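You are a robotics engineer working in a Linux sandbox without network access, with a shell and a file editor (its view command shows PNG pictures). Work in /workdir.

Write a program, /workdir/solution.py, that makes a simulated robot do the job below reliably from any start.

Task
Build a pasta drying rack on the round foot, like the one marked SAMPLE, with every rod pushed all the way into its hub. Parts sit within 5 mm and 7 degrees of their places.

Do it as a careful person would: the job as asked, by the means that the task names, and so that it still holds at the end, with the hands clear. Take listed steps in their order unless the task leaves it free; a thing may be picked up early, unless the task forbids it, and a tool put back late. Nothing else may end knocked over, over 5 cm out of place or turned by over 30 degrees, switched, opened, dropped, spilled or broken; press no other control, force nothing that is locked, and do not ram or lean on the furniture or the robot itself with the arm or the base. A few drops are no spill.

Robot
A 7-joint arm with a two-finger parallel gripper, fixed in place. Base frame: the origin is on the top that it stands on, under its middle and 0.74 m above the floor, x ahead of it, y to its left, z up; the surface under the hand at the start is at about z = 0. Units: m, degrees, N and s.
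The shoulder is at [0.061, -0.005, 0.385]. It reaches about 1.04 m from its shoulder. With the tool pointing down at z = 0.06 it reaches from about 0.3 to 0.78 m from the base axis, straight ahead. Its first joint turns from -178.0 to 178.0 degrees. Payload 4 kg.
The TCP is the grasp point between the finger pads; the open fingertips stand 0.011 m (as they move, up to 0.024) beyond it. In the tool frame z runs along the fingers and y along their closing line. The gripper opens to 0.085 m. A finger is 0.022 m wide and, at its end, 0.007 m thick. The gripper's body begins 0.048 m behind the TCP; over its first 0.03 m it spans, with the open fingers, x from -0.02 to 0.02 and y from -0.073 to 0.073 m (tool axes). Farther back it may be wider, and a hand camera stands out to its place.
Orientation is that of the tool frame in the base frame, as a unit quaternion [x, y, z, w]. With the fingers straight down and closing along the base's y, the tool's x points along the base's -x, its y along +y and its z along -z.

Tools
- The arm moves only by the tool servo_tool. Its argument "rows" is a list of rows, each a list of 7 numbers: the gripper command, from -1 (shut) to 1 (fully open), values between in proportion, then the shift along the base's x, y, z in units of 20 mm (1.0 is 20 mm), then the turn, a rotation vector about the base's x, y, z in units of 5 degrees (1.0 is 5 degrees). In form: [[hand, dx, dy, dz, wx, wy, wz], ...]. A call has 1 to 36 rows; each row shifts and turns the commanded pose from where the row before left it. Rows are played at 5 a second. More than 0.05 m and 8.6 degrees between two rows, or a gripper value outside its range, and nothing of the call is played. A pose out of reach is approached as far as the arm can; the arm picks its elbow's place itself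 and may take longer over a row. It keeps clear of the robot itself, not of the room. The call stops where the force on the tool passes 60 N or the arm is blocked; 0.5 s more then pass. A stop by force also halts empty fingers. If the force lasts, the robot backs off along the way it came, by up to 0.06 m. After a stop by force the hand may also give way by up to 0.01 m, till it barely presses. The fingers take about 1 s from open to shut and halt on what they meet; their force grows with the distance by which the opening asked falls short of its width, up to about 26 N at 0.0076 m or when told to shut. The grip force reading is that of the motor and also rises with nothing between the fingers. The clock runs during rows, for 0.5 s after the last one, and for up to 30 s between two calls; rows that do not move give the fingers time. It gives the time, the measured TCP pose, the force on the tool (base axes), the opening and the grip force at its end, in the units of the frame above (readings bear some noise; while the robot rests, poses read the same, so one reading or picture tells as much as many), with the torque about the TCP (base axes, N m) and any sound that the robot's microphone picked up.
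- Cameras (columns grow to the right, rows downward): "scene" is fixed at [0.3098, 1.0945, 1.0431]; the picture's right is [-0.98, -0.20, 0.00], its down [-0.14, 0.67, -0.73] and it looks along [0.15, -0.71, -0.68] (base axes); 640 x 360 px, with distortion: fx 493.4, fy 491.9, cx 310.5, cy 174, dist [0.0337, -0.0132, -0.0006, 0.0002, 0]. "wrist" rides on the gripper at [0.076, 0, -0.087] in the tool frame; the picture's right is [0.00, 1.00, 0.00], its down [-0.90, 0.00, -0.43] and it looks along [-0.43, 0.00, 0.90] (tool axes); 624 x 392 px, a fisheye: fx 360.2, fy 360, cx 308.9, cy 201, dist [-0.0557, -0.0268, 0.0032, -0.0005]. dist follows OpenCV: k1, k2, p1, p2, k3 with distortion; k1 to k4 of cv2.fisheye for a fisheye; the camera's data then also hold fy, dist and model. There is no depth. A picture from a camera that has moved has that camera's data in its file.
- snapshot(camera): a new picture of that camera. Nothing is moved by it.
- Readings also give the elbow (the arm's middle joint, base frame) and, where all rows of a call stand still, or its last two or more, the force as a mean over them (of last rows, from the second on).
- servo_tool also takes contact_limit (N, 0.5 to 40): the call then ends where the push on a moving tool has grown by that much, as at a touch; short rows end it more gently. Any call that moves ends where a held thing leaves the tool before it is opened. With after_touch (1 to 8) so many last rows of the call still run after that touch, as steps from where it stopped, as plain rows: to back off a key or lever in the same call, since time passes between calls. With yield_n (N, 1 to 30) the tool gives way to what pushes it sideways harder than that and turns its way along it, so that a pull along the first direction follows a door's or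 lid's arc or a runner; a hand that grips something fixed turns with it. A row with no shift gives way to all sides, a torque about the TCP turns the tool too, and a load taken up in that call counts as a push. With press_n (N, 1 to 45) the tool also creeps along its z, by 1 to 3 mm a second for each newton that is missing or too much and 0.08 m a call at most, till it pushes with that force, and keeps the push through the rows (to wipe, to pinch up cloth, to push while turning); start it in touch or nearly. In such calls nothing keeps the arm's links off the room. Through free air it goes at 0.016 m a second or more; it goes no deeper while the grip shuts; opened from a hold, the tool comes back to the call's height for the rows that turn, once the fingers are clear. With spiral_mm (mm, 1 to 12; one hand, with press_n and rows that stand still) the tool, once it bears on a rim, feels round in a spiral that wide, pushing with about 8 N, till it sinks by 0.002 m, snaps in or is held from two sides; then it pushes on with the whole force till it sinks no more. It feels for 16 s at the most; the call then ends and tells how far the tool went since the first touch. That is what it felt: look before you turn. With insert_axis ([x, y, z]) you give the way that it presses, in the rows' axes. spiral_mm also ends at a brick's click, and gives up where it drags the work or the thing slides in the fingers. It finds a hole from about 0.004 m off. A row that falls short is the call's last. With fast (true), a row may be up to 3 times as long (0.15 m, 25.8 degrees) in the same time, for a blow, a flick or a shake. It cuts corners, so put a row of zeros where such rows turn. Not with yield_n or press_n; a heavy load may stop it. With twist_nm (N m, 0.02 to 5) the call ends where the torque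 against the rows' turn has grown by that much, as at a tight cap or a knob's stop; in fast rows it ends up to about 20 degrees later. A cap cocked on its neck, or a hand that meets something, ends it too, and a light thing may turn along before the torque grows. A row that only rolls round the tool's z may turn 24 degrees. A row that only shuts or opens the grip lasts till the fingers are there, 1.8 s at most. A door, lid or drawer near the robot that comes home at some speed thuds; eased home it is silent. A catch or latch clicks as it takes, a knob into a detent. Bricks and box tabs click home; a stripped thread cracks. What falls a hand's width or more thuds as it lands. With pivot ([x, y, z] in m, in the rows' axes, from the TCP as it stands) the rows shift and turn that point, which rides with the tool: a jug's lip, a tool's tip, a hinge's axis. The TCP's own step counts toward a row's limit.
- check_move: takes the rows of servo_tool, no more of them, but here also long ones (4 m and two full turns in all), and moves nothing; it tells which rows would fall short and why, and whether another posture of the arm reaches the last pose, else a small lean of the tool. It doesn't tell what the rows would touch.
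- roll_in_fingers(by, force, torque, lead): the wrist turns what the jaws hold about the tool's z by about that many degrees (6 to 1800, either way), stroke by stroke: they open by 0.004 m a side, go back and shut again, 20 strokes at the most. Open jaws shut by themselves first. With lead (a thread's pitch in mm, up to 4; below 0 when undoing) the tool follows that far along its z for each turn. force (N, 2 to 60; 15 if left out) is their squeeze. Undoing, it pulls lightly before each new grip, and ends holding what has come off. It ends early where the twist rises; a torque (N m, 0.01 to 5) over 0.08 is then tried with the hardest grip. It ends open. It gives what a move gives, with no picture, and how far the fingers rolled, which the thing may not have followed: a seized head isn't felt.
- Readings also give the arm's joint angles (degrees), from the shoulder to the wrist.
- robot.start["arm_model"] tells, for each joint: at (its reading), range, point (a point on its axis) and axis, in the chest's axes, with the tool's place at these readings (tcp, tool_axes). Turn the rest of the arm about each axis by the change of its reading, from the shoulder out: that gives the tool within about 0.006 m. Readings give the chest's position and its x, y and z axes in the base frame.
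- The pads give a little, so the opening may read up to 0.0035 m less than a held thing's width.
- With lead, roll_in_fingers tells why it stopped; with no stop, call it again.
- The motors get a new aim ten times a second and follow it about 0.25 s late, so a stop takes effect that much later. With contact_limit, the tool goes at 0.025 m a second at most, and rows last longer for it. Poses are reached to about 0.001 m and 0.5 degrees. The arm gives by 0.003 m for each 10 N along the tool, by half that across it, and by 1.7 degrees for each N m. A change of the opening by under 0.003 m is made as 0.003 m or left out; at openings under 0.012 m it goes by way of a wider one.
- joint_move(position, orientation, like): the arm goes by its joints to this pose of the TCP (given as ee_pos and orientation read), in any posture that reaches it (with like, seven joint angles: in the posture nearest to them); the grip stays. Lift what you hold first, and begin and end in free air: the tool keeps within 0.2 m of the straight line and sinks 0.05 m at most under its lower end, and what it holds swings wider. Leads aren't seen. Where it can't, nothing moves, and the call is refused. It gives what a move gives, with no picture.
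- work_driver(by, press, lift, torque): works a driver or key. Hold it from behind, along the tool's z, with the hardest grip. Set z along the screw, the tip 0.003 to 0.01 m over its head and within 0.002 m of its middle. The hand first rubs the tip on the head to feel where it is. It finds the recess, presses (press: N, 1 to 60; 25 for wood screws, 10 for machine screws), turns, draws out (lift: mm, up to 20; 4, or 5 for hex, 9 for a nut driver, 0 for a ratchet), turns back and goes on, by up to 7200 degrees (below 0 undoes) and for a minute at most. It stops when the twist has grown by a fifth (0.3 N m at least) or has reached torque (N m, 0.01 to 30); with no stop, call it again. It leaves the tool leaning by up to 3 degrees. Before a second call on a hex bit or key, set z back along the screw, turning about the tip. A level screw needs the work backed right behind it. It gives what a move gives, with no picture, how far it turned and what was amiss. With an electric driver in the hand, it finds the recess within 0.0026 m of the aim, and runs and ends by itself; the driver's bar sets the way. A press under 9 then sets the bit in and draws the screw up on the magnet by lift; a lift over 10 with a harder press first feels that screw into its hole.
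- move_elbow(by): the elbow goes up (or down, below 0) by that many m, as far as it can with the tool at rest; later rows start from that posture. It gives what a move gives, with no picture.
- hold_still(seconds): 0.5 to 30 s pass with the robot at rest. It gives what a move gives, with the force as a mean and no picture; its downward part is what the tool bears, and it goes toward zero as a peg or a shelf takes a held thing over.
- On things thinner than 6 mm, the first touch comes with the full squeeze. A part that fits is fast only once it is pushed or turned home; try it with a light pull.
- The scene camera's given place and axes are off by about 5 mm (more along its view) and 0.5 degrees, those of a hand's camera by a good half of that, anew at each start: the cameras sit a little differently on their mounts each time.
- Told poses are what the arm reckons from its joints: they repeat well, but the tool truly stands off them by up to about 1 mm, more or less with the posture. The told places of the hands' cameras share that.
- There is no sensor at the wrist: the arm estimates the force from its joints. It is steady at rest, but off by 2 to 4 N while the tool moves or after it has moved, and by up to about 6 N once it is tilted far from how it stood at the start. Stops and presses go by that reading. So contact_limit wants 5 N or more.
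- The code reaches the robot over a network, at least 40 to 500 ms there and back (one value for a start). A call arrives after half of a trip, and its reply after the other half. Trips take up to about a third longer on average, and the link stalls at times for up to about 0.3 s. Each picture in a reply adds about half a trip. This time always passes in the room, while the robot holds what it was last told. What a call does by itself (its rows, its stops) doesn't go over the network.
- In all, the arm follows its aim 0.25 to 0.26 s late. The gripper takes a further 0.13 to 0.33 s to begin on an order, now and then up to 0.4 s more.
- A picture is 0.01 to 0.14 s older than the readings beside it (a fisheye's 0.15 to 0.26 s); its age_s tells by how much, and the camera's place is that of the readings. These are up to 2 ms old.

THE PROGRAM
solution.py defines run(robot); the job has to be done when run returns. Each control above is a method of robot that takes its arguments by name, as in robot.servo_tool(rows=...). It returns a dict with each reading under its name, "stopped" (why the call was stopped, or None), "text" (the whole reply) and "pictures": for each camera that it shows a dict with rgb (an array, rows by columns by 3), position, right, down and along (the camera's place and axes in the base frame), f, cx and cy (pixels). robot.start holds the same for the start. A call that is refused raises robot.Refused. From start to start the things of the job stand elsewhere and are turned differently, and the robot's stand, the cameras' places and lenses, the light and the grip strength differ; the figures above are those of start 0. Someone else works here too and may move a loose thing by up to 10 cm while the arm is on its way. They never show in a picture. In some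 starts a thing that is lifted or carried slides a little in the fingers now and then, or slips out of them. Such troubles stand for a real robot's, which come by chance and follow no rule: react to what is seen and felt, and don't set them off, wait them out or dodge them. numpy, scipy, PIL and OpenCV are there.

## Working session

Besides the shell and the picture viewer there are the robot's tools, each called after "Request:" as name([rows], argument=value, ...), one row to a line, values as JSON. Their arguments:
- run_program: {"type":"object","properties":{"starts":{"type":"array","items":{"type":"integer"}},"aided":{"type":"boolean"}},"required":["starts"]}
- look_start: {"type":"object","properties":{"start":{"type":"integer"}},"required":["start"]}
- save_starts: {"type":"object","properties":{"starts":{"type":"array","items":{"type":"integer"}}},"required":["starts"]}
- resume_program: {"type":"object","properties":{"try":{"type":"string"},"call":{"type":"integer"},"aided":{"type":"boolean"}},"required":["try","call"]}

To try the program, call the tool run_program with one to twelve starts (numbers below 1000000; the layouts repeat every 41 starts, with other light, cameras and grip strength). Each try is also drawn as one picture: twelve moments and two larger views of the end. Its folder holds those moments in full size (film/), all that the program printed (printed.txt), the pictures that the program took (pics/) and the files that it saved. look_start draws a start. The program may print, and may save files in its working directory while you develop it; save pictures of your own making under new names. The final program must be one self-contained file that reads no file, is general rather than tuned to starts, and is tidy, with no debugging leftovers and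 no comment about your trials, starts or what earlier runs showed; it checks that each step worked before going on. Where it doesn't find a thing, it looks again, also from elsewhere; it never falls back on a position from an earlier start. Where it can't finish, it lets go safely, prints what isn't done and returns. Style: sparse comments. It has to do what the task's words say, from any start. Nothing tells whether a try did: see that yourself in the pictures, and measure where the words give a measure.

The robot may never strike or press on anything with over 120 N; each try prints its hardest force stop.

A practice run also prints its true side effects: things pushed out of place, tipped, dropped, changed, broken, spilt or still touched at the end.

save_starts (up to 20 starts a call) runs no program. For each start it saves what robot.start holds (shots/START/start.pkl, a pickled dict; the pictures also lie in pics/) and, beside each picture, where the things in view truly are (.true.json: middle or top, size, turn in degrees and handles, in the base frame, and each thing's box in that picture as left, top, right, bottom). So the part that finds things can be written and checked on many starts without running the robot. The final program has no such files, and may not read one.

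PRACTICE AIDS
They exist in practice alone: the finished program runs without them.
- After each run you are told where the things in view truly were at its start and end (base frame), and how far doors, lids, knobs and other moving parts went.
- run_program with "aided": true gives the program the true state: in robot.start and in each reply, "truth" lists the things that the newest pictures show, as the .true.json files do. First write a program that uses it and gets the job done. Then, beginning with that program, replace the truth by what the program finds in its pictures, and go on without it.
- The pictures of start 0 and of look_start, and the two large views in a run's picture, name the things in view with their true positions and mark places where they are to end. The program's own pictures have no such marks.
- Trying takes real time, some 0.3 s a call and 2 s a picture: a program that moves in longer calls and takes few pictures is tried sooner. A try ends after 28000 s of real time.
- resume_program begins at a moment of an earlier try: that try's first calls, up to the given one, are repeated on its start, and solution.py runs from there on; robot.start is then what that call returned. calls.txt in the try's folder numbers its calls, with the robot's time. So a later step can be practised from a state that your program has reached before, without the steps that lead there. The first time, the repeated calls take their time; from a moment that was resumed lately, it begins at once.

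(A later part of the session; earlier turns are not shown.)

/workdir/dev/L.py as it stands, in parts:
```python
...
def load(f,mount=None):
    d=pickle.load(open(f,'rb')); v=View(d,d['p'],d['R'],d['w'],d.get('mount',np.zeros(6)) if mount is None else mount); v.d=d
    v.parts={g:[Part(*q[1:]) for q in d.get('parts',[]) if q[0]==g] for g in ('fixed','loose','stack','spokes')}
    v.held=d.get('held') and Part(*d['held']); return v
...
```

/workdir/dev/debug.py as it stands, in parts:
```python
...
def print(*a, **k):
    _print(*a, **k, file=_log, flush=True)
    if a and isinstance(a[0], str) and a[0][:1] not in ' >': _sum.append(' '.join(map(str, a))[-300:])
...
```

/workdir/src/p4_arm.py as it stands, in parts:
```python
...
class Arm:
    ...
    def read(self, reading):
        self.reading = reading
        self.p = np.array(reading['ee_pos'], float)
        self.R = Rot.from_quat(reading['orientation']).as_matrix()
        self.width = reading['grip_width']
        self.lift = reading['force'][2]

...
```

View /workdir/pics/a.png

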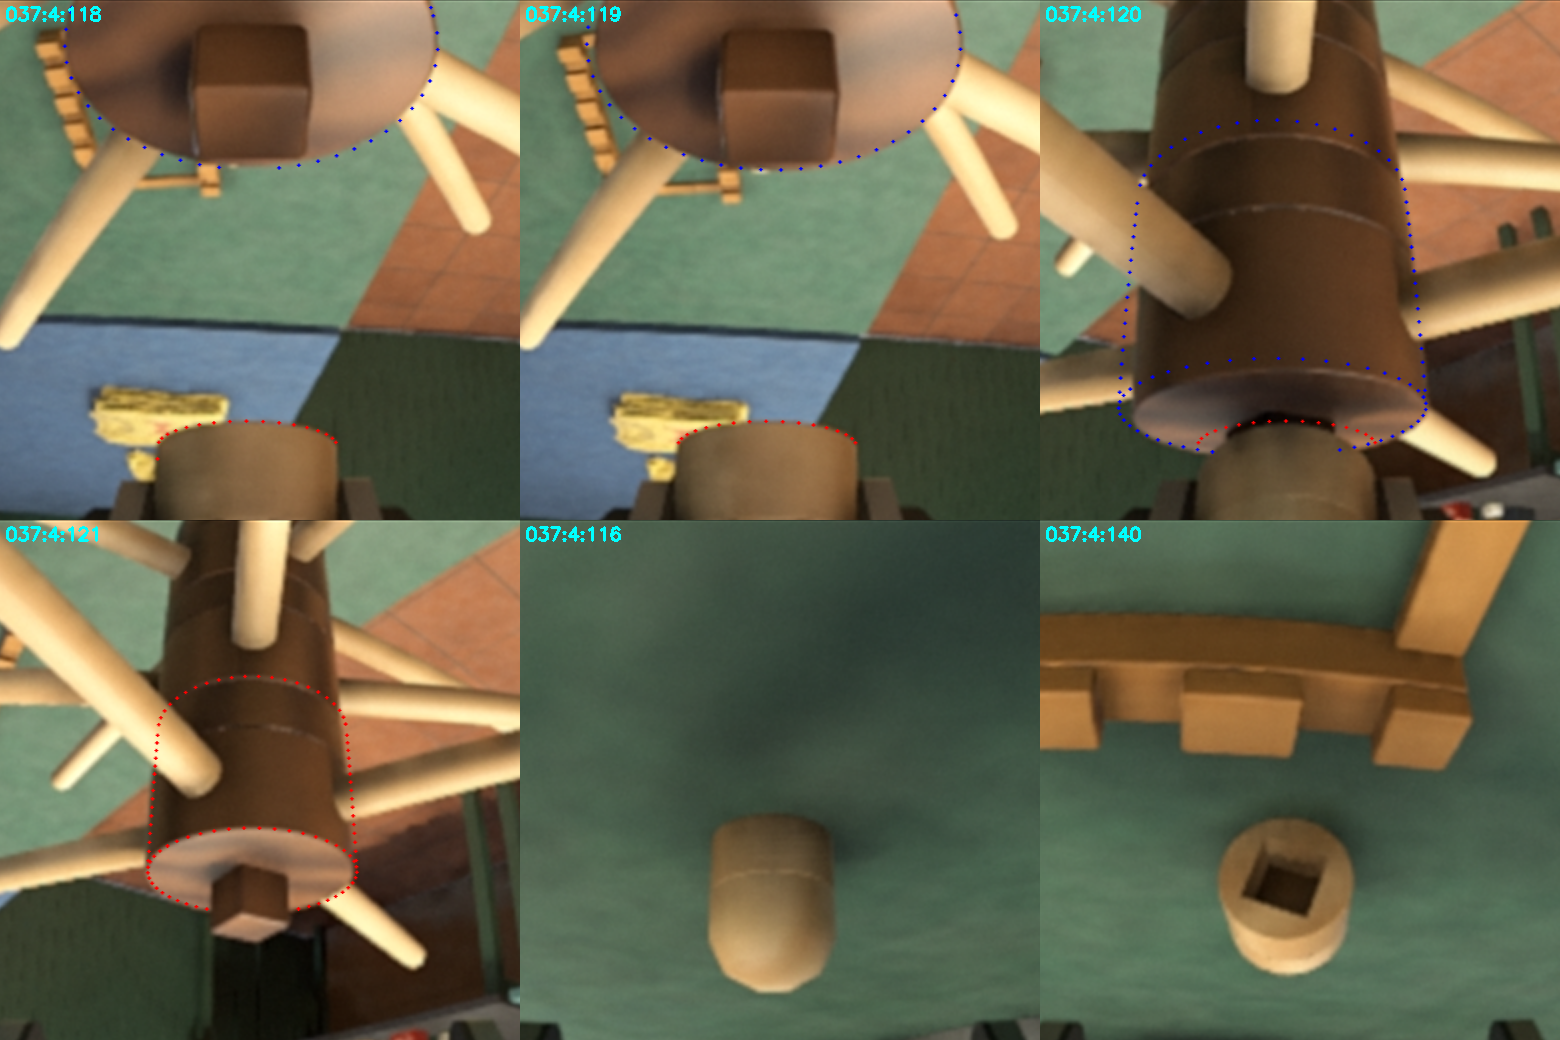

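```bash
cd /workdir && cat > dev/knobstat.py <<'E'
import glob,re,sys
for f in sorted(glob.glob('runs/*/log.txt')):
    if int(f[5:8])<int(sys.argv[1]): continue
    L=open(f).read().split('\n')
    on=False; out=[]
    for l in L:
        if l.startswith('> add_part'): on='knob' in l
        if l.startswith('> ') and not any(k in l for k in('add_part','straighten','press_down')): on=False
        if not on: continue
        m=re.search(r'pick knob.*pose=\[(.*?)\]',l)
        if m: out.append('\n   PICK pitch %s'%m.group(1).split()[4])
        m=re.search(r'play (\w+) (\w+).*miss \[(.*?)\] pose \[(.*?)\] F \[(.*?)\]',l)
        if m: out.append(('%.1f'%float(m.group(3).split()[2]))+('' if m.group(2)!='None' else '(F%.0f)'%float(m.group(5).split(',')[2])))
        if 'm [v' in l and ' hub[' in l: out.append('| hub d'+re.search(r' d(\[.*?\])',l).group(1))
        if l.startswith('> press') or l.startswith('Setb'): out.append(l[:30])
    if out: print(f,' '.join(out))
E
python dev/knobstat.py 0 | cut -c1-420
```

```text
runs/024_start14/log.txt -0.5(F-2) 
   PICK pitch 7.5 | hub d[ 0.6  0.1 -0. ] 19.4 18.4 18.0 17.8 18.2 18.7 19.2 19.8 19.8 19.9 20.0 19.8 19.9 20.0 20.0 19.7 19.8 19.9 19.8 19.9 19.6 19.9 19.5 17.4 12.4(F28) -11.9(F-2) > press_down knob[ 336.7 -101. 21.2
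runs/024_start3/log.txt -0.6(F-0) 
   PICK pitch -7.5 | hub d[0.5 0.5 0. ] 15.2 16.2 16.2 16.0 16.2 16.0 16.1 15.9 16.4 16.1 16.2 16.2 16.1 16.0 16.2 15.6 15.5 15.1 14.5 8.0 9.3(F18) > press_down knob[432.4 -28.6  22.1
runs/024_start34/log.txt -0.2(F2) 
   PICK pitch -30. | hub d[ 1.4  0.3 -0. ] 16.4 16.4 16.4 16.4 16.6 16.5 16.4 16.4 16.3 16.2 16.0 16.3 15.8 15.0 14.4 11.2 9.1(F30) > press_down knob[230.  247.4  23.0
runs/028_start0/log.txt 0.1(F1) 
   PICK pitch 0. | hub d[-0.4  0.2  0. ] 14.1 14.6 14.9 15.1 15.9 16.0 16.3 16.3 16.2 16.5 16.2 16.2 16.1 16.4 15.9 16.1 15.8 15.8 15.6 15.2 14.9 14.3 13.5 9.9(F18) > press_down knob[536.  119.9  18.5(F29) -17.4(F-1)
runs/028_start3/log.txt -0.8(F1) 
   PICK pitch -7.5 | hub d[ 0.4 -0.9 -0. ] 14.9 14.7 15.3 15.7 15.7 16.0 16.0 15.9 16.0 15.8 16.0 16.1 15.7 15.8 15.8 15.5 15.4 14.9 14.8 14.2 7.6 8.9(F18) > press_down knob[432.5 -29.5  21.1(F38) -19.5(F-1)
runs/028_start39/log.txt -0.0(F0) 
   PICK pitch -7.5 | hub d[ 0.6  0.3 -0. ] 15.9 14.9 11.0 6.0(F15) > press_down knob[309.6 166.9  23.1
runs/032_start1/log.txt -0.5(F2) 
   PICK pitch 0. | hub d[ 0.4  0.  -0. ] -0.5 Setback: the knob slipped out 
runs/037_start11/log.txt Setback: the knob is out of re Setback: the knob is out of re -0.5(F0) 
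   PICK pitch -37.5 | hub d[-1.8  1.1 -0. ] 16.1 16.1 16.0 15.9 16.0 16.0 15.9 15.9 15.2 14.3 8.0 9.2(F18) > press_down knob[565.1 -87.6  22.0(F33) -21.7(F-0)
runs/037_start12/log.txt 0.3(F1) 
   PICK pitch -22.5 | hub d[ 0.5  0.6 -0. ] 17.0 16.9 16.8 16.8 16.8 16.4 15.8 15.2 9.0 9.7(F22) > press_down knob[443.3  87.2  20.8(F39) -20.4
runs/037_start15/log.txt 0.2(F-1) 
   PICK pitch -15. | hub d[ 0.3 -0.3 -0. ] 16.2 16.4 16.2 16.2 16.0 15.9 16.1 15.7 15.7 15.4 14.3 13.9 5.0(F9) 8.4(F14) > press_down knob[422.9 242.   21.4(F33) -19.7(F-3)
runs/037_start4/log.txt 0.1(F3) 
   PICK pitch -45. | hub d[-0.7  0.8 -0. ] 16.4 16.5 16.3 16.4 16.8 16.4 16.5 16.4 16.4 16.4 16.5 16.3 16.4 16.5 16.1 16.4 16.3 16.5 16.2 16.0 16.5 16.4 16.4 | hub d[ 0.5  0.4 -0. ] 16.6 16.5 16.5 16.3 16.4 16.4 16.5 16.5 16.5 16.2 16.4 16.5 16.6 16.3 16.2 16.5 16.5 16.4 16.5 14.8 16.2 16.6 16.1 16.4 15.6(F29) -14.8(F2) Setback: the knob does not sit
runs/037_start7/log.txt -0.3(F0) 
   PICK pitch -7.5 | hub d[ 0.4  0.1 -0. ] 14.6 10.2 10.3(F19) > press_down knob[516.5 -29.5  15.3(F23) -14.0(F-1)
runs/037_start8/log.txt -0.3(F-1) 
   PICK pitch -7.5 | hub d[ 1.5 -0.  -0. ] 16.5 16.3 16.5 16.4 16.2 16.3 15.7 15.9 15.1 14.7 13.9 10.7 9.1(F18) > press_down knob[388.  231.4  23.1
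```

```bash
cd /workdir && grep -n "" runs/037_start4/calls.txt | awk -F'[ :]' '1' | sed -n 1,3p | cut -c1-300; python - <<'E'
import pickle
for n in (119,120,121): print(n,pickle.load(open(f'runs/037_start4/v{n}.pkl','rb'))['call'])
E
grep -n "Setback" -B14 runs/037_start7/log.txt | cut -c1-220 | head -60
```

```text
1:1 1.5 s servo_tool
2:2 4.9 s servo_tool
3:3 6.7 s move_elbow
119 578
120 676
121 681
24-      m [v22] q0.87 post[379.7  66.   75.6]y74.1 ax[-0.001  0.005  1.   ] d[ 0.  0. -0.] tilt 0.2
25-  feel v22 -> True post[  0.7   0.  175.8]y-0.2 lp=0.2
26-      m [v23] q0.84 post[464.5 -33.9  68.3]y3.1 ax[-0.002  0.005  1.   ] d[-0.4 -0.  -2. ] tilt 0.2
27-      m [v23] q0.81 post[464.8 -33.9  70.4]y3.1 ax[0.001 0.005 1.   ] d[-0.1 -0.  -0. ] tilt 0.0
28-  feel v23 -> True post[  0.6   0.1 175.8]y-0.2 lp=0.2
29-      m [v23] q0.89 foot[515.  -30.7  -0. ]y2.8 d[-0.1 -0.4 -0. ] tilt 0.0
30-    play True None miss [1.5 0.5 4.8] pose [2.8 0.2 0. ] F [1.0, 0.8, 7.8] 
31-    play False None miss [ 2.1  0.3 12.1] pose [2.8 0.2 0. ] F [-2.0, 1.2, 21.4] [-8.7, 33.9, -6.9, 101.6, 5.5, 44.2, 1.9]
32-      m [v24] q0.79 post[515.5 -31.   26. ]y3.1 ax[-0.008  0.006  1.   ] d[-2.3  0.2 -0.8] tilt 0.1
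33-      m [v24] q0.70 post[515.9 -31.3  26.9]y3.1 ax[0.011 0.007 1.   ] d[-1.8 -0.1 -0. ] tilt 1.0
34-  feel v24 -> True post[ -1.2   0.1 175.8]y-0.2 ax[ 0.021 -0.003 -1.   ] lp=1.2
35-> straighten t=124
36-  let_go -> post[517.1 -30.7  26.5]y3.1 ax[0.006 0.003 1.   ] pose=[ 0.514 -0.031  0.273  2.75   0.687 -0.016] q=[-9.6, 28.4, -7.8, 97.8, 4.2, 53.8, 3.2]
37-      m [v25] q0.58 post[516.3 -30.2  25.5]y0.0 d[-0.8  0.4  1. ] tilt 0.0
38:Setback: the post does not sit on its peg.
```

```bash
cd /workdir && for f in runs/0[23]*/log.txt; do grep -A1 -E "let_go -> (post|hub|knob)\[.{5,6} .{5,6} +([2-9][0-9]|[1-3][0-9][0-9])\." $f | grep " m " | awk '{printf "%s:%s ", substr($4,1,3), $3}'; echo $f; done | grep q; grep -A3 "> on_rack" runs/037_start7/log.txt | cut -c1-200; grep -E "^>|^Set|play False None|pick (knob|hub)" runs/037_start11/log.txt | cut -c1-200
```

```text
kno:q0.97 runs/023_start10/log.txt
pos:q0.76 hub:q0.99 hub:q0.48 hub:q0.69 kno:q0.95 runs/024_start14/log.txt
pos:q0.70 hub:q1.00 runs/024_start18/log.txt
pos:q0.83 hub:q0.98 hub:q0.89 hub:q0.92 kno:q0.94 runs/024_start3/log.txt
pos:q0.76 hub:q0.99 hub:q0.95 hub:q0.93 kno:q0.90 runs/024_start34/log.txt
pos:q0.78 hub:q0.94 hub:q0.83 runs/024_start39/log.txt
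pos:q0.87 hub:q1.00 hub:q0.92 hub:q0.88 kno:q0.92 runs/028_start0/log.txt
pos:q0.77 hub:q1.00 hub:q0.92 runs/028_start18/log.txt
pos:q0.82 hub:q0.97 hub:q0.92 hub:q0.96 kno:q0.95 runs/028_start3/log.txt
pos:q0.78 hub:q0.99 hub:q0.88 hub:q0.89 kno:q0.98 runs/028_start39/log.txt
pos:q0.91 hub:q1.00 hub:q0.88 hub:q0.87 kno:q0.27 runs/032_start1/log.txt
pos:q0.83 hub:q0.97 runs/032_start13/log.txt
pos:q0.93 hub:q0.96 hub:q0.92 hub:q0.89 runs/032_start2/log.txt
pos:q0.78 hub:q0.96 hub:q0.87 hub:q0.91 runs/032_start5/log.txt
pos:q0.88 hub:q0.99 hub:q0.91 runs/032_start9/log.txt
pos:q0.84 hub:q1.00 hub:q0.89 hub:q0.91 kno:q0.89 runs/037_start11/log.txt
pos:q0.85 hub:q1.00 hub:q0.91 hub:q0.94 kno:q0.95 runs/037_start12/log.txt
pos:q0.84 hub:q0.96 hub:q0.96 hub:q0.90 kno:q0.92 runs/037_start15/log.txt
pos:q0.81 hub:q0.98 hub:q0.88 hub:q0.92 kno:q0.43 runs/037_start4/log.txt
pos:q0.58 hub:q0.98 hub:q0.95 hub:q0.84 kno:q0.92 runs/037_start7/log.txt
pos:q0.83 hub:q0.97 hub:q0.90 hub:q0.92 kno:q0.97 runs/037_start8/log.txt
> on_rack post[517.1 -30.7  26.5]y3.1 ax[0.006 0.003 1.   ] t=133
      m [v28] q0.70 post[515.2 -30.4  22.9]y0.0 d[ 0.2  0.2 -1.6] tilt 0.0
> check_rack t=134
      m [v29,v30] q0.75 post[515.5 -30.5  24.5]y2.8 d[ 0.5  0.1 -0. ] tilt 0.0
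> survey t=0
> take_stock t=34
> place_foot t=86
> shift foot[608.4 -88.6   0. ]y41.0 [ 0.565 -0.09   0.   ] t=101
> clear_site t=138
> add_part post t=138
> straighten t=166
> add_part hub t=172
  pick hub[527.9  35.3  -0. ]y83.0 f -> None w=0.016 pose=[  0.528   0.035   0.072 113.001   0.      0.   ] q=[-6.5, 51.2, -16.4, 101.7, 25.3, 30.8, 87.0] hub[-0.4  0.  71.9]y30.1
> straighten t=201
> add_rod [2,0] t=206
Setback: the rod slid in the fingers.
> recover t=234
> put_away t=234
> check_rack t=249
> add_rod [2,0] t=261
> draw_out hub[566.1 -89.4 174.5]y35.8 f t=295
> add_rod [2,2] t=327
> add_rod [2,1] t=370
Setback: the rod slid in the fingers.
> recover t=391
> put_away t=391
> check_rack t=407
> add_rod [2,1] t=420
> add_rod [2,3] t=474
> push_in [2,3] t=540
> add_part hub t=566
  pick hub[397.7 -42.7  -0. ]y4.8 f -> None w=0.016 pose=[  0.399  -0.044   0.073 124.797   7.5     0.   ] q=[-24.7, 46.4, -17.3, 120.9, 20.8, 20.9, 116.9] hub[-7.3  0.  72.7]y30.2 ax[ 0.132 -0.001 -0
> straighten t=597
> add_rod [3,0] t=603
Setback: the rod slid in the fingers.
> recover t=628
> put_away t=628
> check_rack t=645
> add_rod [3,0] t=658
> add_rod [3,2] t=700
> add_rod [3,1] t=746
> add_rod [3,3] t=788
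> add_part hub t=842
  pick hub[ 500.  -257.7   -0. ]y32.1 f -> None w=0.016 pose=[  0.504  -0.26    0.074 -27.864 -22.5     0.   ] q=[-20.6, 67.2, 21.7, 62.4, -18.4, 76.2, 13.7] hub[23.7  0.  70.9]y32.0 ax[-0.38  -0.001 
Setback: the hub slipped out of the fingers.
> recover t=863
> on_rack hub[ 535.  -266.1  133.6]y-39.0 ax[ 0.01 -0.    1.  ] t=865
> check_rack t=865
> seek hub [ 0.5352 -0.2661  0.1566] t=884
> identify hub [ 0.5352 -0.2661  0.1566] t=884
> add_part hub t=906
  pick hub[ 556.9 -319.2   -0. ]y45.5 f -> None w=0.016 pose=[  0.559  -0.32    0.073 -14.529  -7.5     0.   ] q=[-31.6, 64.2, 0.0, 62.5, 2.7, 60.5, 15.8] hub[ 7.8  0.  72.5]y30.5 ax[-0.132  0.003 -0.
    play False None miss [ 2.3 -0.7 12.3] pose [-144.3   -7.3    0. ] F [-1.3, -1.1, 17.8] [0.5, 27.8, 21.9, 84.1, -17.4, 65.9, -119.2]
> straighten t=944
> add_rod [4,0] t=950
Setback: the fingers met something at the rod.
> recover t=968
> check_rack t=972
> add_rod [4,0] t=996
Setback: the rod slid in the fingers.
> recover t=1018
> put_away t=1018
> check_rack t=1034
> push_in [3,3] t=1070
> add_rod [4,0] t=1095
> add_rod [4,2] t=1144
> add_rod [4,1] t=1190
> add_rod [4,3] t=1233
> add_part knob t=1281
Setback: the knob is out of reach.
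> recover t=1281
> check_rack t=1286
> add_part knob t=1307
Setback: the knob is out of reach.
> recover t=1307
> check_rack t=1312
> add_part knob t=1321
  pick knob[722.5 -22.6  -0. ]y0.0 f -> None w=0.032 pose=[  0.723  -0.015   0.03   88.044 -37.5     0.   ] q=[12.4, 84.0, -7.5, 36.0, 44.7, 77.5, 57.2] knob[12.2  0.  28.1]y0.2 ax[-0.609  0.    -0.79
> straighten t=1420
> press_down knob[565.1 -87.6 311.6]y-0.0 t=1427
    play False None miss [ 2.3 -0.1 22. ] pose [121.5   0.    0. ] F [-1.3, -0.9, 33.3] [-23.3, 30.7, -23.2, 73.6, 12.2, 76.7, 122.0]
    play False None miss [ -3.1   0.2 -21.7] pose [121.5   0.    0. ] F [0.5, -0.7, -0.4] [-23.0, 31.3, -23.1, 70.3, 11.7, 81.7, 122.2]
> check_rack t=1442
> align [2,2] 0.0015 t=1451
> align [3,2] 0.0015 t=1463
> align [3,1] 0.0015 t=1479
> align [4,1] 0.0015 t=1492
> align [4,3] 0.0015 t=1502
> check_rack t=1513
```

```bash
cd /workdir && python - <<'E'
import glob,re,collections,numpy as np
Q=collections.defaultdict(list)
for f in sorted(glob.glob('runs/0[23]*/log.txt')):
    if int(f[5:8])<28: continue
    L=open(f).read().split('\n')
    for i,l in enumerate(L):
        m=re.match(r'  feel (v\d+) -> (\w+) (\w+)',l)
        if m:
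            qs=[float(re.search(r' q([\d.]+)',k).group(1)) for k in L[max(i-2,0):i] if f'm [{m.group(1)}]' in k]
            if qs: Q[m.group(3)].append((qs[0],f[5:16],m.group(1)))
for k,v in Q.items(): print(k,len(v),sorted(v)[:10])
E
grep -h -E "pick (post|hub)" runs/0[23]*/log.txt | sed -E 's/.*pick ([a-z]+).*pose=\[([^]]*)\].*/\1 \2/' | awk '{print $1, $6}' | sort | uniq -c
sed -n '/add_rod \[4,0\] t=950/,/t=972/p' runs/037_start11/log.txt | cut -c1-220;  sed -n '/add_rod \[2,0\] t=206/,/t=327/p' runs/037_start11/log.txt | cut -c1-220; sed -n '/add_rod \[2,3\] t=474/,/t=566/p' runs/037_start11/log.txt | cut -c1-220
```

```text
foot 10 [(0.97, '028_start39', 'v23'), (0.97, '032_start5/', 'v22'), (0.97, '032_start5/', 'v23'), (0.99, '028_start39', 'v24'), (1.0, '028_start0/', 'v29'), (1.0, '028_start0/', 'v30'), (1.0, '032_start1/', 'v22'), (1.0, '032_start1/', 'v23'), (1.0, '037_start11', 'v22'), (1.0, '037_start11', 'v23')]
knob 79 [(0.38, '032_start1/', 'v236'), (0.59, '037_start4/', 'v120'), (0.62, '032_start1/', 'v234'), (0.72, '037_start4/', 'v187'), (0.72, '037_start4/', 'v208'), (0.74, '037_start4/', 'v188'), (0.75, '037_start4/', 'v194'), (0.77, '037_start4/', 'v199'), (0.78, '037_start4/', 'v207'), (0.79, '037_start4/', 'v184')]
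post 38 [(0.69, '032_start37', 'v41'), (0.73, '032_start37', 'v40'), (0.75, '032_start37', 'v37'), (0.75, '037_start11', 'v28'), (0.79, '037_start7/', 'v24'), (0.81, '037_start11', 'v29'), (0.83, '032_start37', 'v38'), (0.83, '037_start7/', 'v22'), (0.84, '028_start18', 'v22'), (0.84, '028_start18', 'v23')]
hub 125 [(0.86, '032_start2/', 'v84'), (0.86, '037_start12', 'v92'), (0.87, '028_start39', 'v95'), (0.87, '032_start2/', 'v85'), (0.87, '037_start11', 'v135'), (0.88, '032_start1/', 'v42'), (0.88, '032_start2/', 'v26'), (0.88, '032_start5/', 'v61'), (0.88, '037_start7/', 'v89'), (0.89, '032_start5/', 'v85')]
rod 419 [(0.66, '032_start13', 'v84'), (0.74, '028_start0/', 'v92'), (0.76, '028_start3/', 'v39'), (0.76, '032_start2/', 'v201'), (0.77, '028_start0/', 'v93'), (0.77, '028_start39', 'v61'), (0.77, '032_start13', 'v138'), (0.77, '037_start15', 'v99'), (0.78, '032_start1/', 'v103'), (0.78, '032_start13', 'v46')]
     13 hub -15.
     21 hub -22.5
      2 hub -30.
     13 hub -7.5
     27 hub 0.
      1 hub 45.
      2 hub 7.5
      1 post -22.5
      1 post -30.
      1 post -37.5
      2 post -7.5
     17 post 0.
      2 post 15.
> add_rod [4,0] t=950
    elbow 0.034 [-0.5, 52.9, -32.3] [17.7, 47.3, -3.5] None
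      m [v137] q0.98 rod[466.6 219.2  18. ]y54.3 d[ 4.6 -5.2 -0. ] tilt 0.3
    play True None miss [-0.4  0.6 -3.7] pose [54.3  7.5 10. ] F [-0.1, -0.9, 0.3] 
Setback: the fingers met something at the rod.
> recover t=968
> check_rack t=972
> add_rod [2,0] t=206
      m [v35] q0.80 rod[ 636.6 -278.    18. ]y54.9 d[ 0.7  0.4 -0. ] tilt 2.1
    play True None miss [ 0.4 -0.1  0.6] pose [ 54.9   7.5 -10. ] F [0.2, 0.3, 0.3] 
  pick rod[ 636.6 -278.    18. ]y54.9 f -> None w=0.0121 pose=[  0.644  -0.262   0.034  54.95    7.5   -10.   ] q=[-32.5, 64.0, -10.4, 75.4, 6.2, 30.4, 79.1] rod[-20.    0.   14.7]y-0.2 ax[ 0.992 -0.003  0.129]
      m [v36] q0.86 rod[ 627.2 -284.2   94.5]y54.3 d[-4.2 -5.6  1.9] tilt 3.0
  feel v36 -> True rod[-26.7   0.2  12. ]y-0.0 ax[ 0.984 -0.001  0.181] lp=10.4
    elbow 0.014 [6.2, 50.5, 33.3] [0.6, 48.9, 19.1] None
    elbow 0.018 [13.1, 46.7, 35.0] [4.3, 44.2, 15.8] None
      m [v37] q1.00 rod[621.  -50.5 263.9]y-144.4 d[ 0.1 -0.   1.4] tilt 0.6
      m [v37] q0.98 rod[621.1 -50.5 262.5]y-144.5 d[ 0.1 -0.  -0. ] tilt 0.1
  feel v37 -> True rod[-26.8   0.1  12. ]y0.0 ax[0.984 0.001 0.181] lp=10.4
      m [v37] q0.86 hub[566.  -89.1 174.5]y35.8 d[-0.6  0.2 -0. ] tilt 0.0
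Setback: the rod slid in the fingers.
> recover t=234
> put_away t=234
      m [v39] q1.00 rod[ 637.2 -277.8   82.4]y-125.1 d[0.3 0.3 2.5] tilt 1.4
      m [v39] q0.94 rod[ 637.2 -277.8   79.8]y-125.1 d[ 0.3  0.3 -0.1] tilt 0.0
  feel v39 -> True rod[-27.1   0.   11.9]y0.1 ax[0.983 0.001 0.181] lp=10.4
    play True None miss [ 0.4 -0.6  3.3] pose [-125.1   10.4    0. ] F [-0.1, -1.6, 4.9] 
  let_go -> rod[ 637.1 -278.5   21.6]y-125.1 pose=[   0.63    -0.288    0.104 -125.05    10.433    0.   ] q=[-16.8, 64.2, 12.7, 56.9, -1.5, 61.7, -101.6]
> check_rack t=249
    elbow 0.016 [-30.2, 33.6, -38.0] [-20.6, 30.2, -18.8] None
      m [v40,v41] q0.95 hub[566.4 -89.  174.5]y35.8 d[ 0.4  0.1 -0. ] tilt 0.0
> add_rod [2,0] t=261
      m [v42] q0.91 rod[517.2 183.1  18. ]y54.3 d[ 3.4 -3.7  0. ] tilt 0.3
    play True None miss [ 0.  -0.1  0.1] pose [54.3  0.   0. ] F [0.3, -0.4, -0.5] 
  pick rod[517.2 183.1  18. ]y54.3 f -> None w=0.0117 pose=[ 0.529  0.199  0.032 54.316  0.     0.   ] q=[12.3, 58.9, -17.3, 92.5, 27.6, 32.9, 9.2] rod[-20.    0.   14.2]y0.1 ax[1.    0.002 0.   ]
      m [v43] q0.92 rod[516.8 182.5  93.8]y54.3 d[-0.2 -0.3  1. ] tilt 0.9
      m [v43] q0.89 rod[516.8 182.5  92.8]y54.3 d[-0.2 -0.3  0. ] tilt 0.1
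  feel v43 -> True rod[-20.4   0.   14.2]y0.0 ax[1. 0. 0.] lp=0.0
      m [v44] q0.92 rod[620.2 -50.  263.2]y-144.3 d[-0.  -0.   0.9] tilt 0.9
      m [v44] q0.92 rod[620.2 -50.  262.2]y-144.3 d[-0. -0.  0.] tilt 0.0
  feel v44 -> True rod[-20.4   0.   14.2]y-0.0 ax[ 1.    -0.     0.001] lp=0.1
      m [v44] q0.94 hub[566.1 -89.4 174.5]y35.8 d[-0.3 -0.4 -0. ] tilt 0.0
      m [v45] q1.00 hub[562.3 -93.4 174.5]y35.8 d[-3.7 -4.  -0. ] tilt 0.0
  tip_gap hub[566.1 -89.4 174.5]y35.8 -> 0.0187 
> draw_out hub[566.1 -89.4 174.5]y35.8 f t=295
      m [v46] q1.00 hub[566.1 -89.4 174.5]y35.8 d[ 0.  0. -0.] tilt 0.0
  tip_gap hub[566.1 -89.4 174.5]y35.8 0.6000 -> 0.0266 
      m [v47] q0.90 rod[620.  -50.7 262.5]y-144.2 d[0.  0.1 0.7] tilt 0.8
      m [v47] q0.90 rod[620.  -50.7 261.8]y-144.2 d[-0.   0.1  0. ] tilt 0.0
  feel v47 -> True rod[-20.4   0.1  14.2]y-0.0 ax[ 1.    -0.     0.001] lp=0.1
      m [v47] q0.94 hub[566.3 -89.3 174.5]y35.8 d[ 0.2  0.1 -0. ] tilt 0.0
      m [v48] q0.93 hub[565.5 -90.2 174.5]y35.8 d[-0.8 -0.9 -0. ] tilt 0.0
  tip_gap hub[566.3 -89.3 174.5]y35.8 -> 0.0147 
      m [v49] q0.95 hub[564.5 -90.8 174.5]y35.8 d[-1.8 -1.5 -0. ] tilt 0.0
  tip_gap hub[566.3 -89.3 174.5]y35.8 -> 0.0005 
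  let_go -> rod[637.3 -37.7 201.8]y-144.2 pose=[   0.623   -0.049    0.286 -144.246    1.584    0.001] q=[9.9, 42.5, 28.2, 69.8, -18.0, 73.1, -126.7]
      m [v50] q1.00 hub[566.  -88.8 174.5]y35.8 d[-0.4  0.5 -0. ] tilt 0.0
    fit_spoke rod[637.3 -37.4 203.5]y-144.2 [v50] -> [1.0000,rod[637.5 -37.4 200.3]y-144.3] (array([-0.81, -0.58,  0.05]), np.float64(0.1))
> add_rod [2,2] t=327
> add_rod [2,3] t=474
      m [v72] q0.95 rod[544.  164.2  18. ]y54.4 d[ 4.3 -3.8 -0. ] tilt 0.4
    play True None miss [-0.1 -0.2  0.3] pose [54.4  0.   0. ] F [-0.6, -0.6, 1.3] 
  pick rod[544.  164.2  18. ]y54.4 f -> None w=0.0117 pose=[ 0.556  0.18   0.032 54.351  0.     0.   ] q=[18.8, 58.2, -2.0, 89.3, 3.6, 32.3, 31.2] rod[-19.9   0.   14.5]y-0.2 ax[ 1.    -0.004  0.002]
      m [v73] q0.87 rod[544.1 164.3  93.5]y54.1 d[ 0.1 -0.1  1.2] tilt 0.4
      m [v73] q0.85 rod[544.  164.2  92.3]y54.1 d[-0.1 -0.2  0. ] tilt 0.2
  feel v73 -> True rod[-20.1   0.1  14.5]y-0.0 ax[ 1.    -0.001  0.002] lp=0.1
      m [v74] q0.95 rod[ 604.8 -143.   260.5]y126.0 d[ 0.1 -0.  -1.1] tilt 2.1
      m [v74] q0.93 rod[ 605.  -143.2  261.5]y125.9 d[ 0.2 -0.3 -0. ] tilt 0.0
  feel v74 -> True rod[-20.5   0.1  14.5]y-0.0 ax[ 1.    -0.     0.001] lp=0.1
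      m [v74] q0.94 hub[566.1 -88.9 174.5]y35.8 d[0.1 0.  0. ] tilt 0.0
      m [v75] q0.86 hub[565.1 -89.2 174.5]y35.8 d[-1.  -0.3  0. ] tilt 0.0
  tip_gap hub[566.1 -88.9 174.5]y35.8 -> 0.0138 
      m [v76] q0.85 hub[562.1 -85.  174.5]y35.8 d[-3.9  3.9  0. ] tilt 0.0
  tip_gap hub[566.1 -88.9 174.5]y35.8 -> 0.0044 
      m [v77] q0.91 hub[561.4 -83.1 174.5]y35.8 d[-4.7  5.8  0. ] tilt 0.0
  tip_gap hub[566.1 -88.9 174.5]y35.8 -> 0.0044 
      m [v78] q0.94 hub[563.1 -82.2 174.5]y35.8 d[-3.   6.7  0. ] tilt 0.0
  tip_gap hub[566.1 -88.9 174.5]y35.8 -> 0.0042 
      m [v79] q0.71 hub[563.2 -83.8 174.5]y35.8 d[-2.9  5.1  0. ] tilt 0.0
  tip_gap hub[566.1 -88.9 174.5]y35.8 -> 0.0036 
  let_go -> rod[ 619.5 -161.8  201.4]y125.5 pose=[  0.608  -0.148   0.287 125.754   1.574   0.001] q=[-26.5, 43.5, -22.4, 67.4, 15.0, 72.9, 131.0]
      m [v80] q1.00 hub[566.5 -89.  174.5]y35.8 d[ 0.4 -0.1  0. ] tilt 0.0
    fit_spoke rod[ 618.  -160.4  203.5]y125.8 [] -> [0.0000,rod[ 617.9 -160.3  200.3]y125.8] (array([-0.58,  0.81,  0.05]), np.float64(-0.1))
      m [v81,v82] q0.86 hub[567.  -89.5 174.5]y35.8 d[ 0.5 -0.5 -0. ] tilt 0.0
    fit_spoke rod[ 618.5 -160.9  203.5]y125.8 [v81,v82] -> [0.8980,rod[ 620.8 -163.3  199.5]y126.1] (array([-0.59,  0.81,  0.05]), np.float64(3.3))
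> push_in [2,3] t=540
    fit_spoke rod[ 618.5 -160.9  203.5]y125.8 [] -> [0.0000,rod[ 618.4 -160.8  200.3]y125.8] (array([-0.58,  0.81,  0.05]), np.float64(-0.1))
      m [v83,v84] q0.93 hub[567.2 -89.5 174.5]y35.8 d[ 0.2  0.  -0. ] tilt 0.0
    fit_spoke rod[ 618.6 -160.9  203.5]y125.8 [v83,v84] -> [0.8980,rod[ 618.6 -160.3  200.4]y126.0] (array([-0.59,  0.81,  0.04]), np.float64(-0.5))
> add_part hub t=566
```

```bash
cd /workdir && grep -h -A2 "play False None" runs/0[23]*/log.txt | cut -c1-210 | head -90
```

```text
    play False None miss [ 1.8 -0.3 12.4] pose [-102.1    7.6    0. ] F [-1.4, -1.5, 27.7] [5.3, 1.9, 18.2, 116.9, 7.6, 61.3, -92.6]
      m [v135] q0.82 knob[ 338.  -100.4  313.3]y-102.0 d[-0.   0.6 -1.1] tilt 1.4
      m [v135] q0.84 knob[ 337.9 -100.8  314.4]y-102.0 ax[-0.005 -0.005  1.   ] d[-0.1  0.2 -0. ] tilt 0.0
--
    play False None miss [ -2.5   0.9 -11.9] pose [-101.1    7.3    0. ] F [2.0, -0.7, -1.8] [5.4, 0.7, 17.9, 114.4, 7.6, 65.6, -91.6]
  let_go -> knob[ 338.  -102.5  314.6]y-101.1 ax[-0.004 -0.006  1.   ] pose=[   0.338   -0.093    0.405 -101.015    7.065   -0.623] q=[6.1, -1.3, 16.9, 108.6, 7.8, 73.5, -92.4]
      m [v137] q0.95 knob[ 336.7 -101.6  314.1]y0.0 d[-1.4  0.9  1.6] tilt 0.0
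--
    play False None miss [ 1.1  1.5 12.4] pose [-47.6   0.1   0. ] F [-1.7, -2.4, 23.9] [79.8, 30.0, 29.7, 113.5, -22.3, 41.6, -83.9]
      m [v32] q0.50 post[268.3 342.   26.6]y-47.4 ax[-0.002 -0.009  1.   ] d[ 0.6 -1.   0.1] tilt 0.0
      m [v32] q0.49 post[268.3 342.   26.5]y-47.4 ax[-0.002 -0.009  1.   ] d[ 0.5 -1.  -0. ] tilt 0.0
--
    play False None miss [ -1.5  -2.1 -11.9] pose [-47.4  -0.3   0.4] F [-0.5, 0.4, 0.6] [83.4, 23.6, 33.4, 109.9, -16.3, 51.2, -89.6]
  let_go -> post[268.2 343.7  26.8]y-47.4 pose=[  0.264   0.337   0.262 -47.646   0.105   0.046] q=[83.4, 23.6, 33.4, 109.9, -16.3, 51.2, -89.6]
      m [v33] q0.70 post[267.  341.5  22.6]y0.0 d[-1.2 -2.2 -1.9] tilt 0.0
--
    play False None miss [-94.9 186.6 173.6] pose [ 45.9 -30.  -20. ] F [-0.9, -1.9, 0.8] [175.3, -55.7, 94.1, 87.4, 44.3, 98.6, -50.7]
Setback: found no free way for the arm.
> recover t=1114
--
    play False None miss [ 2.3  0.5 18.5] pose [164.4   0.    0. ] F [-1.3, -0.9, 29.2] [-8.6, 31.0, -38.5, 77.5, 19.5, 77.2, 134.5]
    play False None miss [ -2.3  -0.6 -17.4] pose [164.4   0.    0. ] F [-0.2, 0.2, -1.1] [-8.4, 30.8, -38.8, 74.1, 18.7, 82.1, 135.3]
      m [v152] q0.95 knob[535.5 120.1 311.9]y0.0 d[-0.6  0.5 -0.6] tilt 0.0
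> check_rack t=1154
--
    play False None miss [ 3.6 -0.4 21.1] pose [44.  0.  0.] F [-2.4, -0.5, 38.1] [-0.3, 10.6, 5.4, 100.7, -1.1, 67.7, 50.3]
    play False None miss [ -3.8   0.3 -19.5] pose [44.  0.  0.] F [-0.5, -0.3, -0.9] [-0.3, 10.5, 5.4, 98.0, -1.1, 72.7, 49.8]
      m [v129] q0.92 knob[432.7 -29.8 312.5]y-0.0 d[ 0.3 -0.3  0. ] tilt 0.0
> check_rack t=1019
--
    play False None miss [ 0.5  6.1 19.4] pose [-129.3   15.    10. ] F [-1.2, 1.6, 1.3] [-73.2, -8.4, -104.5, 135.7, 7.8, 53.6, -166.6]
> true_up [3,3] t=1134
    elbow 0.012 [-38.3, 15.9, -65.8] [-27.1, 11.0, -49.3] None
--
    play False None miss [ 0.9 11.8 37.6] pose [-129.3   15.    10. ] F [0.2, 1.4, 0.6] [-57.7, -9.7, -88.8, 133.0, 5.6, 58.2, -164.2]
> check_rack t=1185
      m [v165,v166] q0.98 knob[310.  166.8 312.5]y110.7 d[ 0.   0.2 -0. ] tilt 0.0
--
    play False None miss [ 3.6 -1.7 13.7] pose [-196.    -5.6    0. ] F [-1.8, 1.2, 33.6] [6.9, 9.8, 32.7, 108.4, -7.5, 56.7, -167.3]
    play False stopped in row 8: the force on the tool changed by miss [ 0.2 -0.5 12.5] pose [-192.    -5.6    0. ] F [1.2, 0.7, 0.6] [5.8, 10.2, 32.2, 107.9, -8.1, 58.2, -162.2]
    play False stopped in row 15: the force on the tool changed b miss [ 4.5 -3.  16.4] pose [-192.    -5.6    0. ] F [-0.8, 0.6, 1.7] [5.5, 10.1, 32.2, 109.1, -8.8, 55.6, -161.5]
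--
    play False None miss [ 11.4 -21.9  16.9] pose [89.  0. 10.] F [-0.1, 0.3, 1.3] [175.4, -74.7, 93.4, 82.5, 66.5, 89.1, -13.5]
    elbow 0.1 [175.4, -74.7, 93.4] [175.4, -73.7, 94.8] None
    play False None miss [  8.8 -20.2  15.1] pose [89.  0. 10.] F [-0.7, 0.3, 0.1] [175.5, -75.0, 93.3, 82.7, 66.5, 89.0, -10.7]
    elbow 0.1 [175.5, -75.0, 93.3] [175.4, -74.2, 94.4] None
    play False None miss [  9.4 -19.8  14.1] pose [89.  0. 10.] F [-0.2, 0.6, 0.6] [175.3, -74.3, 94.3, 83.1, 66.0, 87.7, -9.7]
    elbow 0.1 [175.3, -74.3, 94.3] [175.3, -74.3, 94.3] None
Setback: the arm did not get where it should.
--
    play False None miss [-312.4  260.7   65.1] pose [ 25.4  -1.1 -10.7] F [0.5, 0.7, 0.6] [175.5, -11.6, 96.2, 94.4, 14.4, 69.1, -12.1]
    play False None miss [-285.1  254.2   60.8] pose [ 25.3  -0.7 -10.5] F [0.4, 0.5, 0.0] [175.4, -15.8, 94.6, 93.8, 20.2, 70.9, -16.8]
    elbow 0.012 [175.4, -15.8, 94.6] [175.4, -15.7, 94.6] None
    play False None miss [-250.   243.2   56.4] pose [ 25.4  -0.5 -10.4] F [-1.3, 0.0, 0.3] [175.0, -21.8, 91.3, 92.8, 28.6, 74.5, -24.0]
    elbow 0.025 [175.0, -21.8, 91.3] [175.2, -20.1, 93.6] None
Setback: the arm did not get where it should.
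--
    play False None miss [53.7 17.5  0.8] pose [73. 15.  0.] F [-0.2, 0.6, -0.4] [174.9, -14.0, 94.3, 96.4, 20.7, 61.0, -17.0]
    play False None miss [49.1 15.8  1.5] pose [73. 15.  0.] F [0.7, -0.7, -0.3] [174.7, -14.1, 93.7, 96.2, 20.2, 61.7, -16.7]
    play False None miss [41.  13.2  3.1] pose [73. 15.  0.] F [0.0, 1.5, 0.2] [175.3, -11.1, 97.0, 95.8, 15.4, 62.0, -12.4]
Setback: the arm did not get where it should.
> recover t=2254
--
    play False None miss [115.4  38.9   1.3] pose [77. 15.  0.] F [-0.3, -0.5, -0.1] [175.4, -17.2, 94.2, 98.6, 29.4, 52.3, -24.0]
    elbow 0.015 [175.4, -17.2, 94.2] [175.5, -16.5, 95.3] None
    play False None miss [105.7  36.6   2.1] pose [77. 15.  0.] F [-0.6, 0.2, 0.0] [174.4, -16.1, 93.5, 98.8, 27.0, 52.5, -22.1]
    elbow 0.014 [174.4, -16.1, 93.5] [174.4, -16.2, 93.5] None
    play False None miss [77.7 28.   3.2] pose [77. 15.  0.] F [0.7, 0.2, -0.4] [174.8, -12.6, 94.8, 97.9, 19.7, 55.6, -16.0]
Setback: the arm did not get where it should.
Giving up: too many setbacks.
--
    play False None miss [ 3.   0.1 13.4] pose [-92.8  10.    0. ] F [1.6, 2.7, 20.4] [2.4, 48.5, 13.5, 74.7, 0.2, 58.0, -85.9]
    play False None miss [ 3.8  0.2 13. ] pose [-92.8  10.    0. ] F [3.3, 1.5, 36.3] [2.4, 48.6, 13.6, 74.6, 0.1, 58.1, -86.0]
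    play False stopped in row 3: the arm was blocked (hand on som miss [17.9 -3.  11.2] pose [-92.8  10.    0. ] F [-3.2, 1.0, -1.0] [2.1, 49.3, 13.7, 73.3, -0.3, 56.9, -85.5]
Setback: the arm did not get where it should.
--
    play False None miss [ 4.5 -2.5 18.3] pose [  2.6 -13.7  -2.6] F [-3.2, -0.9, 29.6] [-1.1, 48.4, -4.1, 58.8, 6.9, 84.4, -1.9]
    play False stopped in row 4: the force on the tool passed its miss [ 41.5   3.5 113.2] pose [ 67.9 -30.  -10. ] F [-0.4, -1.2, 6.5] [0.9, 47.0, -6.1, 62.6, 15.1, 81.7, 6.2]
Setback: the arm did not get where it should.
--
    play False None miss [60.7 82.5  0.4] pose [84. 10.  0.] F [-1.4, 1.7, -1.2] [-80.5, -5.9, -151.6, 95.9, -7.1, 50.6, 9.0]
    play False None miss [50.3 68.8  0.1] pose [84. 10.  0.] F [-0.8, 1.8, -1.9] [-95.9, -4.7, -169.9, 95.4, -3.3, 54.7, 5.9]
    play False None miss [50.4 69.1 -0.1] pose [84. 10.  0.] F [-0.8, 1.9, -1.9] [-95.9, -4.8, -169.8, 95.3, -3.3, 54.8, 6.0]
Setback: the arm did not get where it should.
> recover t=1778
--
    play False None miss [ 73.4 107.7   0.1] pose [88. 10.  0.] F [0.2, 3.0, -3.9] [-85.3, -6.3, -159.4, 97.5, -7.1, 44.0, 9.0]
    play False None miss [ 73.5 107.8   0.1] pose [88. 10.  0.] F [0.2, 2.9, -3.9] [-85.3, -6.3, -159.4, 97.5, -7.1, 44.0, 9.1]
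    play False None miss [ 73.5 107.8   0.1] pose [88. 10.  0.] F [0.2, 2.9, -4.0] [-85.3, -6.3, -159.4, 97.5, -7.1, 44.0, 9.1]
Setback: the arm did not get where it should.
```

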